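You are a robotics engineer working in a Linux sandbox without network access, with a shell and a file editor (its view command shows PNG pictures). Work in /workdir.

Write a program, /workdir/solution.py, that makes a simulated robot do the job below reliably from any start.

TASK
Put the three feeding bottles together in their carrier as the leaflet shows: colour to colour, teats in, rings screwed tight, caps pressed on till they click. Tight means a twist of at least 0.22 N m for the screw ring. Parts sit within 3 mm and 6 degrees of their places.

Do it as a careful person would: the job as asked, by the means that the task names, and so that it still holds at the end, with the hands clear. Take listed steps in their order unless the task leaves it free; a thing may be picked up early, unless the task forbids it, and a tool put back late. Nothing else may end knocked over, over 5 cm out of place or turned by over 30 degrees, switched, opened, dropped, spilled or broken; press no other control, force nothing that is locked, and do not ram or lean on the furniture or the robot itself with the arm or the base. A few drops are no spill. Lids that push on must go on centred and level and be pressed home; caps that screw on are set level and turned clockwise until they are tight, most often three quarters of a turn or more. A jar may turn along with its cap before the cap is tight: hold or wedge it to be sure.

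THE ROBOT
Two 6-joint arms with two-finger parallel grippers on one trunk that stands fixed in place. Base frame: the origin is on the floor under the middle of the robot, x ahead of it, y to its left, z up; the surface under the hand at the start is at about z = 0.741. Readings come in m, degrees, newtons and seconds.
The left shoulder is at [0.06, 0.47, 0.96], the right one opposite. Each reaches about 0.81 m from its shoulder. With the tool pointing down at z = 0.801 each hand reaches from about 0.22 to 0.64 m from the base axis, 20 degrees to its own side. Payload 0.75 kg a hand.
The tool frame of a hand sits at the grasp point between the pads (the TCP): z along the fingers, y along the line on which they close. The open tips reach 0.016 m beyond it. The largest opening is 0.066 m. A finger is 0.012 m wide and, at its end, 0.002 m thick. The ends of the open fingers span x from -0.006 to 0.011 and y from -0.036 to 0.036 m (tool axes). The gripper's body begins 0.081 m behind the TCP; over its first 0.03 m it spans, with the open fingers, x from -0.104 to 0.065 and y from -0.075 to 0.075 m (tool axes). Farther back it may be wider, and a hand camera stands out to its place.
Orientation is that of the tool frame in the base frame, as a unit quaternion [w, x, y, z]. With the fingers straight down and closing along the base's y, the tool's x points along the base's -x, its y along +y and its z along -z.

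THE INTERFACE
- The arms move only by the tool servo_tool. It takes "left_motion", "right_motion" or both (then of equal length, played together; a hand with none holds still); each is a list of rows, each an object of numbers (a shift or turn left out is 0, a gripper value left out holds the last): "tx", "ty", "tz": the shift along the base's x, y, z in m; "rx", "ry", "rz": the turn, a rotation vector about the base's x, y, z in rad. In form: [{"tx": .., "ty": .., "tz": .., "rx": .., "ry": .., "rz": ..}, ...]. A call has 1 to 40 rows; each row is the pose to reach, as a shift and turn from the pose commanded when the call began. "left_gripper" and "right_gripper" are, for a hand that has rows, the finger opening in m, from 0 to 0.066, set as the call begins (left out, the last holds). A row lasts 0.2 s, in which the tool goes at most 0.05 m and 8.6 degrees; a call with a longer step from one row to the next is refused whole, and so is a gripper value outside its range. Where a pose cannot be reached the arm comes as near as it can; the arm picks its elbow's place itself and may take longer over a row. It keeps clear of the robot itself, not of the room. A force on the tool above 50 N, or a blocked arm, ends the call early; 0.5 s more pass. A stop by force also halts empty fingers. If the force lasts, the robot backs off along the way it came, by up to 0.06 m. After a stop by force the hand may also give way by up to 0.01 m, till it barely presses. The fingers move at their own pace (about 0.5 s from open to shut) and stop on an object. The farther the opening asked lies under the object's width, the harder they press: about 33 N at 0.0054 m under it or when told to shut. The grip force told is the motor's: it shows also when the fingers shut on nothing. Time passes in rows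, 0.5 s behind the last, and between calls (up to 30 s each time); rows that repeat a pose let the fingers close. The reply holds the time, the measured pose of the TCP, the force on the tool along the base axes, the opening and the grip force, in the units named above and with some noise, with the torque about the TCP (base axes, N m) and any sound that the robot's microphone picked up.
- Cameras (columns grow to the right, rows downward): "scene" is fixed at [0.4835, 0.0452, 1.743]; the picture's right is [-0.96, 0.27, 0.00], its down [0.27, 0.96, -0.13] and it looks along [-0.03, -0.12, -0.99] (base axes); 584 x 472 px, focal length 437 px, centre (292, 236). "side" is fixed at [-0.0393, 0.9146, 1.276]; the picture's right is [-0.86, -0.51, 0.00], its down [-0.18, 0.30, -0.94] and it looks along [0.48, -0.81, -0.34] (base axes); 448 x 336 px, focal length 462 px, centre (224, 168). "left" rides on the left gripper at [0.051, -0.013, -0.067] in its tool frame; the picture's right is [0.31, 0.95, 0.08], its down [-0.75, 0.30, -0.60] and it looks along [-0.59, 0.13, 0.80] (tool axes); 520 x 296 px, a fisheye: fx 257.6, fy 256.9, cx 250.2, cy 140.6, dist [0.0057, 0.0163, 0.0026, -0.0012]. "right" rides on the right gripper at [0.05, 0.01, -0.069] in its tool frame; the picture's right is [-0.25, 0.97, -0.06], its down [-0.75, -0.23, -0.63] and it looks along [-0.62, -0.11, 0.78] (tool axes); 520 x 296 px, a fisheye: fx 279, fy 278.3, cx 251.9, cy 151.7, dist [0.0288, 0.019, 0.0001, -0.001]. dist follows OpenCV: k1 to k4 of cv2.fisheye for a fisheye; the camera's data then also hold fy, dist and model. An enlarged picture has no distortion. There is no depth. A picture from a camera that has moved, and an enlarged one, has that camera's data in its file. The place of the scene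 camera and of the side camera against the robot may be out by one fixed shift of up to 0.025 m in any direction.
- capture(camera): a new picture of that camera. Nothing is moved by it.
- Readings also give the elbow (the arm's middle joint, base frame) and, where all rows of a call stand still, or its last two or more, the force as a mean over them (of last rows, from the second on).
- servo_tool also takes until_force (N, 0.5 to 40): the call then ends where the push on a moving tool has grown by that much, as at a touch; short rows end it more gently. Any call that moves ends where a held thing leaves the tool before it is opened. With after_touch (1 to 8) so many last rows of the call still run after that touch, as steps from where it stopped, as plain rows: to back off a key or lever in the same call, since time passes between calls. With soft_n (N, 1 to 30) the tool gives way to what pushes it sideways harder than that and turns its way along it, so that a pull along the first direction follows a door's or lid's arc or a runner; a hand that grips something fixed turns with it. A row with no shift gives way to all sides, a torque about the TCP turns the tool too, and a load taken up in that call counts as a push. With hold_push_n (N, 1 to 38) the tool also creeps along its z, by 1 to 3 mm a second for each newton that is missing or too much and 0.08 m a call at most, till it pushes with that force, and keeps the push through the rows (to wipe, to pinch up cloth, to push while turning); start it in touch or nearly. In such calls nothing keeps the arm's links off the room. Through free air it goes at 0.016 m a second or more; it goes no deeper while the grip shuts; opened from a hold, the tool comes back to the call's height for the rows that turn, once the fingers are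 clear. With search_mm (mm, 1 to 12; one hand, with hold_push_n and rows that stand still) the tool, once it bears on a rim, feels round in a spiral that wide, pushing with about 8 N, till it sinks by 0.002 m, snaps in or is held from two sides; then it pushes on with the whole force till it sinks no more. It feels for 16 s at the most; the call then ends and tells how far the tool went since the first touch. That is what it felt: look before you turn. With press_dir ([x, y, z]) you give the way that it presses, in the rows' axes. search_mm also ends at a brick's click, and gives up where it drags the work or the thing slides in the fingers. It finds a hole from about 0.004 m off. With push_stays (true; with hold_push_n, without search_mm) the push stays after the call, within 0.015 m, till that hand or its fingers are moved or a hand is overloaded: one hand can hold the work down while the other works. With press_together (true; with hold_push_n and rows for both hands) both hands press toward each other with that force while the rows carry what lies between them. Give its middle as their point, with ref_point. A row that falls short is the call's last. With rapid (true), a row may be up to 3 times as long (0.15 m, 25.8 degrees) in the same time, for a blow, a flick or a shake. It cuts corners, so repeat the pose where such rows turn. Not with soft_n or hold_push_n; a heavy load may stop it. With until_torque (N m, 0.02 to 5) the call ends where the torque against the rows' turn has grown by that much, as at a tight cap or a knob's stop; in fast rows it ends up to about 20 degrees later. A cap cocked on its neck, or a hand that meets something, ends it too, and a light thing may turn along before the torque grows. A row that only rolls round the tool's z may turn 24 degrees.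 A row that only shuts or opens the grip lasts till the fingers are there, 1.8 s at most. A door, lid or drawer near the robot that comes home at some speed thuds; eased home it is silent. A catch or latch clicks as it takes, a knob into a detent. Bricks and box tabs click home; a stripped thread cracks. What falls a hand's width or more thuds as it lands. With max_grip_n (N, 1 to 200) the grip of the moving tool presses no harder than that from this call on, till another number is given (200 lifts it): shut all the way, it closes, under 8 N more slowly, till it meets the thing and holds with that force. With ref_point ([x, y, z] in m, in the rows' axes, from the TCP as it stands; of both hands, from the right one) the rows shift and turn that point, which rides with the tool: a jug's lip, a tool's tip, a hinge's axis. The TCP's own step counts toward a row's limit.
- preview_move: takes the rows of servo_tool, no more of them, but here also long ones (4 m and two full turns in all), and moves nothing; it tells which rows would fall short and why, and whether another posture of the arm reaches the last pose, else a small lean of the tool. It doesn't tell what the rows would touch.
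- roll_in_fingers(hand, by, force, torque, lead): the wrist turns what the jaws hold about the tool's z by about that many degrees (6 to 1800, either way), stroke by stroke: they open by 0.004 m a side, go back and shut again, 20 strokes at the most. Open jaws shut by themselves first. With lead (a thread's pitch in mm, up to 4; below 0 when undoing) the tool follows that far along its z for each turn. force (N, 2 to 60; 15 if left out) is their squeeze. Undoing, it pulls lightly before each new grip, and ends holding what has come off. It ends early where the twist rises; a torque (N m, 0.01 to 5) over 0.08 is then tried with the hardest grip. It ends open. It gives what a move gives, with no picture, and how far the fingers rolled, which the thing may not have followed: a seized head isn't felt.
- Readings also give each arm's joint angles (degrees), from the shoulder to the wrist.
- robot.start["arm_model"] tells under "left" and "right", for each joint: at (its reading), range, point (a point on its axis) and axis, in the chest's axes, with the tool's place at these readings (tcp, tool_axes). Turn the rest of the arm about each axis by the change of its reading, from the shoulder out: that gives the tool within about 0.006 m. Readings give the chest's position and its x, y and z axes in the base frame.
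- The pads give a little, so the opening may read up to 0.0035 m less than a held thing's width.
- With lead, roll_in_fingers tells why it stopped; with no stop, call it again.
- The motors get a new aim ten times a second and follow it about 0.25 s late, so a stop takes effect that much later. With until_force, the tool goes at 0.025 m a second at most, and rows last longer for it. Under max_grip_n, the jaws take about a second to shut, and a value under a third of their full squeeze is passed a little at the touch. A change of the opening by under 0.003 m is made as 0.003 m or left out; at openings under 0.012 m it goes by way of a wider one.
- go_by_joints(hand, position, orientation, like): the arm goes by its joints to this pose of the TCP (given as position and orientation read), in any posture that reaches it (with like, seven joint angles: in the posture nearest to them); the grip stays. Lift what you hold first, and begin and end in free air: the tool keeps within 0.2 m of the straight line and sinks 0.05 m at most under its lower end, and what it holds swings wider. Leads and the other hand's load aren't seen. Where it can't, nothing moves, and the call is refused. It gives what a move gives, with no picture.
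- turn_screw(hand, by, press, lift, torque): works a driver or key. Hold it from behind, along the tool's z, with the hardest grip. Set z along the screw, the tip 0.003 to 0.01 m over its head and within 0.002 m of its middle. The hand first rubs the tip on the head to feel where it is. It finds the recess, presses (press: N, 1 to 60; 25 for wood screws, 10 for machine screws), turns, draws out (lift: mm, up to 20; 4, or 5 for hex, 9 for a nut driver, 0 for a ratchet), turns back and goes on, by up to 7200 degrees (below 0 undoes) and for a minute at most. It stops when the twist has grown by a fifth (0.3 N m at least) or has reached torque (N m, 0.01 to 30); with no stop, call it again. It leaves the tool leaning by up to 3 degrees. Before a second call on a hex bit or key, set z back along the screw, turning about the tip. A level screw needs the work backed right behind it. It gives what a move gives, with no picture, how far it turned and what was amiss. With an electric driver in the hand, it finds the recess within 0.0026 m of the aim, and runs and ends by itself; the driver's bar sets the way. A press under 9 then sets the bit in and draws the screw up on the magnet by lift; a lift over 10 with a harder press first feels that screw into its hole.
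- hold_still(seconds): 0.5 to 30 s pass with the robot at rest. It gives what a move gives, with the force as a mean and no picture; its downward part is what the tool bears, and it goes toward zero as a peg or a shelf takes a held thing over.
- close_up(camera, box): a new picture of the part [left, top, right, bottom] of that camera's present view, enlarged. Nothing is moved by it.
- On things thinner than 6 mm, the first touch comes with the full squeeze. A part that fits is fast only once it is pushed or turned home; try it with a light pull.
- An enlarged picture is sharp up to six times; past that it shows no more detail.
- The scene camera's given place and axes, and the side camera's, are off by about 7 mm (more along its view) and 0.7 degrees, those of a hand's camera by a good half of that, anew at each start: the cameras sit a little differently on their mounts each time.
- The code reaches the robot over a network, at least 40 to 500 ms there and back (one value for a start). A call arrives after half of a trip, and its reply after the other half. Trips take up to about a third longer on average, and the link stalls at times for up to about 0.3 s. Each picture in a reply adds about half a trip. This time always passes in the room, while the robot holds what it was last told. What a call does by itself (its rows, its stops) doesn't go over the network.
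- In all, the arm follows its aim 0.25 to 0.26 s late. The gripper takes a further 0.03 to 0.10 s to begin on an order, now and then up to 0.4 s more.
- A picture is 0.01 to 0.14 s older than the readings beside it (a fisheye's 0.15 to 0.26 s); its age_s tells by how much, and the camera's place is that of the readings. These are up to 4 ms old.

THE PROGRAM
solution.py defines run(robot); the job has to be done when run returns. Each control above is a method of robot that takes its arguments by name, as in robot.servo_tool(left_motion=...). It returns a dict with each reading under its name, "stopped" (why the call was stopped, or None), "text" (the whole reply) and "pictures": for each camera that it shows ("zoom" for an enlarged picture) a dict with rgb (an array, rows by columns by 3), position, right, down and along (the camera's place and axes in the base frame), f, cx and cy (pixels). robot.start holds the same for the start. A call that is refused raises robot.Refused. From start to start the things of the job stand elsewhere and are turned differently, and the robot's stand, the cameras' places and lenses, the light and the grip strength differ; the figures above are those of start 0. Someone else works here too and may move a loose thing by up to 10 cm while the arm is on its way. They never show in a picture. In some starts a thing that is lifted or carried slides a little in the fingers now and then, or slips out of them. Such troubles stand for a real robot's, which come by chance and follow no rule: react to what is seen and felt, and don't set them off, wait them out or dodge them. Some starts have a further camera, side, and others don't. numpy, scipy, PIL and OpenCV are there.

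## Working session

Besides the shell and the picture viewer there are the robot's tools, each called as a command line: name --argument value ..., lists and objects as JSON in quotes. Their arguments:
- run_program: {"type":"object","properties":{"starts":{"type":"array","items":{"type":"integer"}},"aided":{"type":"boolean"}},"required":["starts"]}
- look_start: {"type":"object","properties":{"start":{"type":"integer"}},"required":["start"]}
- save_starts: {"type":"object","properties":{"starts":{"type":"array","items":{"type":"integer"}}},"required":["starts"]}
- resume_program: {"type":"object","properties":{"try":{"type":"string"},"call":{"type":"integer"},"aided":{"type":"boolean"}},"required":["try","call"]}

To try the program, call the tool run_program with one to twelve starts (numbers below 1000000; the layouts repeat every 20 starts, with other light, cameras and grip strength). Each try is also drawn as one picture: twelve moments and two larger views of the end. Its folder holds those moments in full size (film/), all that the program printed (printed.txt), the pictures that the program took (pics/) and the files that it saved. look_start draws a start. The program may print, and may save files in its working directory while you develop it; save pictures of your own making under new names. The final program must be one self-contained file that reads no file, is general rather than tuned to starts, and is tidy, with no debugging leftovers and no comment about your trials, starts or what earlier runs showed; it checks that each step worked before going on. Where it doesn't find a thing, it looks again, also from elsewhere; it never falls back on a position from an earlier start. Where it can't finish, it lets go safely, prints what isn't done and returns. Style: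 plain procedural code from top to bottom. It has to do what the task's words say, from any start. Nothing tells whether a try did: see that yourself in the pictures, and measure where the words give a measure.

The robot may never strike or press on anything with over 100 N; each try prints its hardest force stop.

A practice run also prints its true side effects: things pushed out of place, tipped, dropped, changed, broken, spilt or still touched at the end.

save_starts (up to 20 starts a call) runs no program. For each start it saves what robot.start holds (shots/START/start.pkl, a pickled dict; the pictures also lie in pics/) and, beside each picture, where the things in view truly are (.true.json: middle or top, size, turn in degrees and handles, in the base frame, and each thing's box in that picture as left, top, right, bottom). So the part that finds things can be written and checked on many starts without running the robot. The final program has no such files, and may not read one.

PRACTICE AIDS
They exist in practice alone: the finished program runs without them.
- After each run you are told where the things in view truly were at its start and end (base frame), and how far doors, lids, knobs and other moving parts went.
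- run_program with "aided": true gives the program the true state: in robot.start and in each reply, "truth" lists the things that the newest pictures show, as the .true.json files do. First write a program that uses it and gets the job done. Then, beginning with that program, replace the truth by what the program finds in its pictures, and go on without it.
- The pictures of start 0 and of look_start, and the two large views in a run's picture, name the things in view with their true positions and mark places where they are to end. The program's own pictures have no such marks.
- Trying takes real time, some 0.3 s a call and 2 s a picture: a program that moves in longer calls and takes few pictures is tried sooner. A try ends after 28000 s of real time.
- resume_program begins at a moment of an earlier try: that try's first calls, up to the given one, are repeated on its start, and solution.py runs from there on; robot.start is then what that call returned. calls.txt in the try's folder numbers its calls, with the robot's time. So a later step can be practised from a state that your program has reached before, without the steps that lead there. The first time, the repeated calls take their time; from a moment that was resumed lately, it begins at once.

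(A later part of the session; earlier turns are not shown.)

```bash
cd /workdir && ls runs | tail -30 && wc -l src/*.py && cat sb.sh mk.sh
```

```text
047_start214
048_start214
049_start2003
050_start400
050_start402
050_start403
050_start404
050_start405
050_start406
050_start407
050_start408
050_start410
050_start415
050_start419
051_start402
051_start408
051_start415
052_start415
053_start421
053_start422
053_start429
053_start430
053_start431
053_start432
053_start433
053_start434
053_start435
053_start436
053_start437
053_start438
  282 src/p1_base.py
  206 src/p2_shapes.py
  154 src/p3_fit.py
  211 src/p4_survey.py
   90 src/p5_calib.py
  333 src/p6_plan.py
  146 src/p7_find.py
  432 src/p8_hands.py
   97 src/p9_job.py
 1951 total
#!/bin/bash
# sb.sh RUN [lines before] [max]
for f in runs/$1*/out.txt; do echo "######## $f"; grep -m${3:-99} -B${2:-4} -E "^Setback|Traceback" $f | cut -c1-140; done
#!/bin/bash
# usage: mk.sh "dict(...)"  -> debug build ; mk.sh final
cd /workdir
if [ "$1" = final ]; then cat src/p*.py | grep -v '#D$' > solution.py
else (cat src/p*.py; echo; echo "OPT=dict($1)"; cat dev/log.py) > solution.py; fi
python3 -m py_compile solution.py && (python3 -m pyflakes solution.py 2>/dev/null | head); wc -l solution.py
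```

```bash
cd /workdir && cat runs/053_start436/out.txt | cut -c1-220 | head -150
```

```text
   tray 0.77#0 0.71#2 next 0.00   ring 0.91#1 0.90#0 0.63#2 next 0.45   carrier 0.90#0 next 0.00   carrier 0.90#0 next 0.00    #6 fit carrier sup 0.90 share 1.00 d[0. 0. 0. 0. 0. 0.] 
   ring 0.92#1 0.90#0 0.63#2 next 0.41   teat 0.98#2 0.97#1 0.89#0 next 0.00   bottle 0.79#2 0.79#1 0.77#0 next 0.00   cap 0.88#0 0.80#1 next 0.24 missing [('cap', 'pink')]
   tray 0.91#0 0.72#2 next 0.00   cap  next 0.23 missing [('cap', 'pink')]
   tray 0.91#0 next 0.37   cap  next 0.24 missing [('cap', 'pink')]
   tray 0.91#0 next 0.47   cap  next 0.23 missing [('cap', 'pink')]
<8 [0.9 0.8 2.3]>[4/4 15][4/5 1][7/7 1][7/7 1][8/8 1][6/6 0][6/6 0][7/7 0]
size 1.0382 [0. 0. 0. 0. 0. 0. 0. 0. 0.] [ 0.4  0.1 -0.4 -0.8 -0.8  0.3 -2.   1.   2.1]
map residual 0.9
   tray 0.92#0 0.69#2 next 0.37    #46 fit carrier sup 0.91 share 1.00 d[ 0. -0.  0.  0.  0.  0.] E[-0.   0.4 -0.3] tilt 0/0 yaw 0
 b 0.87 b 0.84 b 0.86 t 0.97 t 0.94 t 0.92 r 0.93 r 0.66 r 0.94 c 0.91 c 0.87   cap  next 0.25 missing [('cap', 'pink')]
   tray 0.92#0 0.74#1 next 0.00   cap  next 0.47 missing [('cap', 'pink')]
   tray 0.92#0 next 0.38   cap  next 0.50 missing [('cap', 'pink')]
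   tray 0.92#0 0.68#3 next 0.38   cap  next 0.45 missing [('cap', 'pink')]
   cap 0.61#8 next 0.40 missing []
tray E [ 2.3 -2.1] [-10.6  -2.6]
tray E [0.3 1.7] [-2.4 -0.7]
==== carrier call 69 t 170
[4/4 0][8/8 1][7/7 1][4/4 0][6/6 1]
size 1.0376 [0. 0. 0. 0. 0. 0. 0. 0. 0.] [ 0.3  0.2 -0.3 -0.8 -0.8  0.4 -2.1  1.   2.5]
map residual 466.7
==== pink bottle call 80 t 205
   grasp right cost 0.21 tilt 23 strain 0.00 crowd 0.00 site 60 hold 23 [ 40.  44.  73. -21.  50.  56.]
    #82 fit bottle sup 0.89 share 0.50 d[-0.2  0.2  0.   0.   0.   0.2] E[-45.1 -21.8  -0.1] tilt 0/0 yaw 4
    #84 fit bottle sup 0.87 share 0.51 d[-0.2 -0.2  0.   0.   0.   0.1] E[-45.3 -21.9  -0.1] tilt 0/0 yaw 4
      [86]  off[ 0.8  0.1 -0.2  0.1 -0.   0. ] F[-5. -5.  2.] T-0.05 g66.0
      gap 53.0 force 33
    #89 fit held bottle sup 0.79 share 0.60 d[ 0.1 -0.2  0.4 -0.  -0.2  0. ] E[-46.2 -21.4  -0.9] tilt 0/0 yaw 5
   place cost 0.02 [  7.  20. 117. -33.  36.  84.]
   place cost 0.02 [  7.  20. 117. -33.  36.  84.]
    #91 fit held bottle sup 0.66 share 0.59 d[-0. -0.  0.  0. -0. -0.] E[-21.9 -34.3  -0.1] tilt 0/0 yaw 4
 (0.9 -2.2 10.0|2) (-0.2 -0.3 5.2|3) (-0.7 0.3 -0.2|3)
    #96 fit held bottle sup 0.60 share 0.60 d[ 0.   0.1 -0.   0.1 -0.  -0. ] E[-21.2 -25.9  -1. ] tilt 0/0 yaw 5
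 (-0.5 0.3 18.8|3) (0.1 0.9 13.8|2) (-0.2 0.8 8.8|3) (0.4 1.0 4.4|3) (0.0 0.8 -0.2|3)
 (0.0 0.8 19.8|3) (0.3 0.5 15.0|2) (-0.2 0.2 9.9|2) (-0.4 0.1 4.8|1) (-0.2 -0.2 0.9|5)
    #106 fit held bottle sup 0.72 share 0.59 d[ 0.  -0.1  0.  -0.   0.1 -0. ] E[-21.7 -26.3  -1. ] tilt 0/0 yaw 4
      down [-0.  -0.1 -0.2] lean 0.1
    #111 fit bottle sup 0.69 share 0.62 d[ 0.2 -0.1 -0.1  0.   0.2 -0.2] E[-21.4 -26.3  -0.9] tilt 0/0 yaw 4
      miss [-0.2 -0.2 -0.1] lean 0.2
==== blue bottle call 111 t 259
   grasp right cost 0.14 tilt 16 strain 0.01 crowd 0.00 site 60 hold 16 [26. 44. 70.  2. 51. -4.]
    #113 fit bottle sup 0.86 share 0.52 d[-0.5 -0.3  0.   0.   0.   0.1] E[-40.5 -18.8  -0.1] tilt 0/0 yaw 5
    #115 fit bottle sup 0.85 share 0.54 d[-0.1  0.   0.   0.   0.   0.1] E[-40.6 -18.7  -0.1] tilt 0/0 yaw 5
      [117]  off[ 0.4  0.8  0.4  0.3 -0.4  0.5] F[-5. -2.  2.] T0.01 g66.0
      gap 53.0 force 33
    #120 fit held bottle sup 0.72 share 0.65 d[ 1.6  0.2  0.3 -0.2  0.1  0. ] E[-40.4 -18.7  -0.4] tilt 0/0 yaw 5
   place cost 0.05 [ 16.  15. 123. -24.  39.  84.]
   place cost 0.05 [ 16.  15. 123. -24.  39.  84.]
    #122 fit held bottle sup 0.83 share 0.65 d[ 0.1  0.  -0.   0.  -0.   0. ] E[-31.7 -28.4   0. ] tilt 40/40 yaw 4
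    #122 fit carrier+ sup 0.73 share 0.25 d[-0.2  0.3  0.   0.   0.   0.1] E[-25.4 -30.2  -0.8] tilt 0/0 yaw 4
 (-0.6 -0.5 7.7|2) (-0.5 -0.5 3.4|3) (-0.6 -0.1 -1.3|2)
    #127 fit held bottle sup 0.71 share 0.65 d[ 0.  -0.1 -0.  -0.   0.   0. ] E[-25.8 -30.2  -0.2] tilt 0/0 yaw 5
 (-0.6 -0.2 17.7|2) (-0.7 0.8 13.4|2) (-0.1 1.0 9.1|2) (0.1 1.1 4.2|2) (0.8 0.6 -0.4|2)
 (0.8 0.6 19.6|2) (-0.1 -0.1 14.8|3) (0.1 0.1 8.9|2) (-0.2 -0.1 3.8|2) (0.2 0.1 1.2|7) (0.4 0.2 1.1|10) (0.6 0.2 1.0|16)
    #139 fit held bottle sup 0.76 share 0.64 d[-0.1  0.   0.   0.   0.1 -0. ] E[-25.7 -29.8  -0.9] tilt 0/0 yaw 4
      down [-0.2 -0.8 -0.1] lean 0.0
    #144 fit carrier+ sup 0.70 share 0.25 d[-0.3 -0.3  0.   0.   0.  -0.3] E[-25.  -30.2  -0.8] tilt 0/0 yaw 4
    #144 fit bottle sup 0.77 share 0.66 d[-0.1  0.1  0.3 -0.1  0.3 -0.1] E[-26.2 -30.   -0.5] tilt 0/0 yaw 4
      miss [0.2 0.  0.3] lean 0.3
==== green bottle call 144 t 311
   grasp right cost 0.56 tilt 39 strain 0.05 crowd 0.00 site 60 hold 39 [ 27.  51.  64. -40.  42.  68.]
    #146 fit bottle sup 0.80 share 0.49 d[-0.   0.2  0.   0.   0.  -0.2] E[-36.2 -12.4  -0.1] tilt 0/0 yaw 4
    #148 fit bottle sup 0.77 share 0.51 d[-0.3  0.1  0.   0.   0.   0.3] E[-36.5 -12.4  -0.1] tilt 0/0 yaw 4
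      [150]  off[0.5 0.4 0.4 0.1 0.  0. ] F[-9. -4.  1.] T0.01 g66.0
      gap 53.0 force 33
    #153 fit held bottle sup 0.63 share 0.46 d[ 0.5  0.   0.2 -0.2 -0.1  0.1] E[-36.8 -11.4  -1. ] tilt 0/1 yaw 4
   place cost 0.04 [ 43.  17. 130. -54.  51. 136.]
   place cost 0.04 [ 43.  17. 130. -54.  51. 136.]
    #155 fit held bottle sup 0.68 share 0.46 d[ 0.  0.  0.  0. -0.  0.] E[-28.9 -39.7  -0.3] tilt 40/40 yaw 4
    #155 fit carrier+ sup 0.79 share 0.43 d[ 0.2 -0.1  0.   0.   0.   0.2] E[-25.1 -29.9  -0.8] tilt 0/0 yaw 4
 (-0.4 -0.0 9.8|3) (-0.1 0.9 5.6|2) (-0.7 0.0 0.8|3)
    #160 fit held bottle sup 0.59 share 0.46 d[ 0.2 -0.1 -0.3  0.3  0.7  0. ] E[-30.5 -33.5   0.7] tilt 0/1 yaw 4
    #160 fit held bottle sup 0.59 share 0.46 d[ 0.1  0.  -0.3  0.3  0.6  0.1] E[-30.5 -33.4   0.7] tilt 0/1 yaw 4
    #160 fit held bottle sup 0.59 share 0.47 d[ 0.   0.2 -0.3  0.4  0.7  1.6] E[-30.5 -33.2   0.7] tilt 0/1 yaw 6
 (-0.8 0.6 19.5|3) (0.4 1.4 13.3|3) (-0.2 0.1 8.2|3) (0.3 0.1 3.3|2) (-0.6 -0.1 -0.5|3)
 (-0.6 -0.1 19.5|3) (-0.6 -0.5 15.2|4) (-0.3 -0.4 9.0|2) (-0.2 0.1 4.3|1) (0.1 0.6 1.2|7) (0.3 0.5 1.1|14)
    #171 fit held bottle sup 0.68 share 0.46 d[-0.   0.1  0.1 -0.2 -0.2  0. ] E[-30.2 -33.3  -0.8] tilt 0/0 yaw 5
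      down [ 0.  -0.5  0. ] lean 0.4
    #176 fit carrier+ sup 0.59 share 0.35 d[-0.6 -0.2  0.   0.   0.  -0. ] E[-24.6 -30.2  -0.8] tilt 0/0 yaw 4
    #176 fit carrier+ sup 0.59 share 0.35 d[-0.6 -0.2  0.   0.   0.  -0. ] E[-24.6 -30.2  -0.8] tilt 0/0 yaw 4
    #176 fit bottle sup 0.72 share 0.67 d[ 0.2  0.1  0.3 -0.3 -0.   0.1] E[-30.  -33.5  -0.5] tilt 0/0 yaw 4
      miss [-0.  -0.2  0.3] lean 0.3
==== pink teat call 176 t 362
   grasp right cost 5.84 tilt 8 strain 0.00 crowd 0.47 site 8 hold 8 [ 26.  37.  95.  11.  46. -71.]
    #178 fit teat sup 0.93 share 0.60 d[-0.4 -0.6  0.   0.   0.  -0. ] E[-38.5 -26.4  -0.6] tilt 0/0
    #180 fit teat sup 0.91 share 0.59 d[ 0.3  0.2  0.   0.   0.  -0. ] E[-38.2 -26.2  -0.6] tilt 0/0
      [182]  off[-0.7  0.2 -0.1 -0.  -0.1 -0.1] F[-5. -3.  3.] T0.00 g66.0
      gap 35.0 force 5
    #185 fit held teat sup 0.80 share 0.55 d[ 0.2  0.3  0.3  0.1  0.4 -0. ] E[-38.4 -27.   -0.8] tilt 0/0
   set down at [ 320. -160.    0.] lean 0
      travel lack 0.021
 (-0.7 -1.5 8.1|2) (-0.7 -0.5 3.5|2) (-0.5 0.2 1.8|9) (-0.4 0.5 1.4|11)
   grasp right cost 0.00 tilt 0 strain 0.00 crowd 0.00 site 33 hold 0 [ 50.  28. 107.   1.  46. -70.]
    #195 fit teat sup 0.98 share 0.83 d[ 0.4  0.   0.  -0.  -0.   0. ] E[-44.2 -37.5  -0.6] tilt 0/0
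    #197 fit teat sup 0.95 share 0.82 d[ 0.1 -0.   0.  -0.  -0.   0. ] E[-44.2 -37.5  -0.6] tilt 0/0
      [199]  off[-1.  -0.6 -2.  -0.  -0.2  0.5] F[0. 1. 2.] T0.06 g35.0
      gap 11.0 force 7
    #202 fit held teat sup 0.90 share 0.43 d[-0.4 -0.1 -0.3 -0.4 -0.1  0. ] E[-43.3 -36.5   0.2] tilt 1/1
   place cost 0.00 [ -2.  18. 100.   1.  63. -72.]
   place cost 0.00 [ -2.  18. 100.   1.  63. -72.]
    #204 fit held teat sup 0.80 share 0.45 d[-0.1 -0.  -0.3 -0.3 -0.7  0. ] E[-21.8 -32.2   0.6] tilt 0/1
    #204 fit carrier+ sup 0.83 share 0.41 d[ 0.5  0.1  0.   0.   0.  -0. ] E[-25.  -29.9  -0.8] tilt 0/0 yaw 4
    #204 fit bottle sup 0.83 share 0.65 d[-0.   0.1  0.1  0.  -0.1  0. ] E[-21.4 -26.5  -0.7] tilt 0/0 yaw 4
      top 0.84 share 0.63
 (1.7 -1.1 11.2|3) (0.5 -1.2 6.2|3) (0.4 -0.8 1.2|3) (0.7 -0.1 -0.6|3)
    #210 fit held teat sup 0.80 share 0.45 d[-0.   0.1 -0.2 -0.  -0.3  0. ] E[-19.9 -26.6  -0.3] tilt 1/1
    #210 fit carrier+ sup 0.60 share 0.38 d[-0.3 -0.2  0.   0.   0.  -0.2] E[-24.7 -30.   -0.8] tilt 0/0 yaw 4
    #210 fit bottle sup 0.66 share 0.25 d[-0.1 -0.1 -0.1 -0.  -0.  -0. ] E[-21.2 -26.8  -0.9] tilt 0/0 yaw 4
      top 0.66 share 0.25
 (0.5 0.3 16.5|3) (0.4 0.4 12.1|3) (-0.7 0.3 7.2|2) (-0.1 0.3 2.2|4) (0.7 0.2 2.1|7) (1.2 0.0 1.4|10)
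    #217 fit held teat sup 0.89 share 0.45 d[ 0.4 -0.1  0.1 -0.1 -0.4  0. ] E[-20.6 -26.8  -1.5] tilt 0/1
      down [-0.4 -0.8  0.3] lean 1.0
    #222 fit carrier+ sup 0.73 share 0.42 d[0.3 0.1 0.  0.  0.  0.5] E[-25.  -29.8  -0.8] tilt 0/0 yaw 4
    #222 fit teat sup 0.89 share 0.82 d[-0.1  0.6  0.1 -0.5  0.4 -0. ] E[-20.2 -26.6  -1.6] tilt 0/1
      miss [ 0.5 -0.3  0.1] lean 0.6
==== blue teat call 222 t 445
   grasp right cost 0.00 tilt 0 strain 0.00 crowd 0.00 site 33 hold 0 [ 21.  42.  78.   1.  60. -70.]
    #224 fit teat sup 0.98 share 0.83 d[-0.2 -0.1  0.   0.   0.   0. ] E[-34.5 -22.5  -0.6] tilt 0/0
    #226 fit teat sup 0.93 share 0.80 d[-0.1  0.2  0.   0.   0.   0. ] E[-34.6 -22.3  -0.6] tilt 0/0
      [228]  off[ 0.  -0.3  0.1  0.2  0.  -0.2] F[ 0. -0.  2.] T0.00 g35.0
      gap 10.5 force 5
    #231 fit held teat sup 0.86 share 0.42 d[-0.2 -0.1 -0.  -0.1 -0.1  0. ] E[-35.  -21.8  -0.1] tilt 0/0
   place cost 0.00 [  8.  10. 112.   1.  59. -62.]
   place cost 0.00 [  8.  10. 112.   1.  59. -62.]
    #233 fit held teat sup 0.75 share 0.40 d[-0.1 -0.1 -0.  -0.  -0.1  0. ] E[-22.7 -28.1  -0.3] tilt 0/0
    #233 fit carrier+ sup 0.70 share 0.41 d[-0.3 -0.   0.   0.   0.  -0.2] E[-24.7 -30.1  -0.8] tilt 0/0 yaw 4
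    #233 fit bottle sup 0.68 share 0.58 d[-0.2 -0.3  0.  -0.1 -0.   0. ] E[-25.4 -30.   -0.8] tilt 0/0 yaw 4
      top 0.69 share 0.57
 (0.1 0.8 7.9|3) (0.2 0.9 2.8|2) (-0.7 0.7 0.6|3)
    #238 fit held teat sup 0.89 share 0.40 d[-0.1  0.  -0.   0.1 -0.2  0. ] E[-26.3 -30.3  -0. ] tilt 0/0
    #238 fit carrier+ sup 0.69 share 0.31 d[0.4 0.2 0.  0.  0.  0.1] E[-25.1 -29.9  -0.8] tilt 0/0 yaw 4
    #238 fit bottle sup 0.64 share 0.35 d[-0.2 -0.1  0.1 -0.  -0.  -0. ] E[-25.9 -29.9  -0.7] tilt 0/0 yaw 4
      top 0.64 share 0.35
 (-0.3 0.7 17.5|3) (-0.7 0.7 11.9|2) (0.9 0.8 7.2|3) (-0.9 0.4 1.7|4) (-0.4 0.3 1.6|8) (1.5 0.4 1.3|11)
    #245 fit held teat sup 0.92 share 0.43 d[-0.   0.4 -0.1  0.6 -0.  -0. ] E[-24.9 -29.9  -1.5] tilt 1/1
      down [-1.1 -0.2  0. ] lean 0.7
    #250 fit carrier+ sup 0.74 share 0.33 d[-0.6 -0.5  0.   0.   0.   0. ] E[-24.3 -30.   -0.8] tilt 0/0 yaw 4
    #250 fit teat sup 0.85 share 0.77 d[ 0.7 -0.1  0.4 -1.3  0.2 -0. ] E[-24.6 -30.   -1.3] tilt 0/1
      miss [-0.6 -0.4  0.4] lean 1.3
==== green teat call 250 t 488
   grasp right cost 0.06 tilt 8 strain 0.01 crowd 0.00 site 33 hold 8 [ 15.  47.  69.   5.  58. -32.]
    #252 fit teat sup 0.90 share 0.72 d[0.3 0.4 0.  0.  0.  0. ] E[-31.9 -17.8  -0.7] tilt 0/0
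    #254 fit teat sup 0.89 share 0.74 d[-0.2 -0.   0.   0.   0.   0. ] E[-32.2 -17.8  -0.7] tilt 0/0
      [256]  off[-1.1  0.2 -0.2 -0.3  0.2  0.3] F[-8. -2.  2.] T0.00 g35.0
      gap 9.5 force 7
    #259 fit held teat sup 0.81 share 0.44 d[ 0.  -0.5  0.1 -0.4  0.1  0. ] E[-32.7 -17.4  -1.1] tilt 1/0
   place cost 0.00 [ 18.   0. 126.   5.  48. -25.]
   place cost 0.00 [ 18.   0. 126.   5.  48. -25.]
    #261 fit held teat sup 0.79 share 0.40 d[-0.  -0.2  0.  -0.1  0.1  0. ] E[-33.2 -39.2  -0.1] tilt 1/1
    #261 fit carrier+ sup 0.77 share 0.39 d[-0.5  0.2  0.   0.   0.  -0.1] E[-24.1 -30.4  -0.8] tilt 0/0 yaw 4
    #261 fit bottle sup 0.84 share 0.62 d[ 0.  -0.   0.3  0.   0.  -0. ] E[-29.8 -33.8  -0.5] tilt 0/0 yaw 4
```

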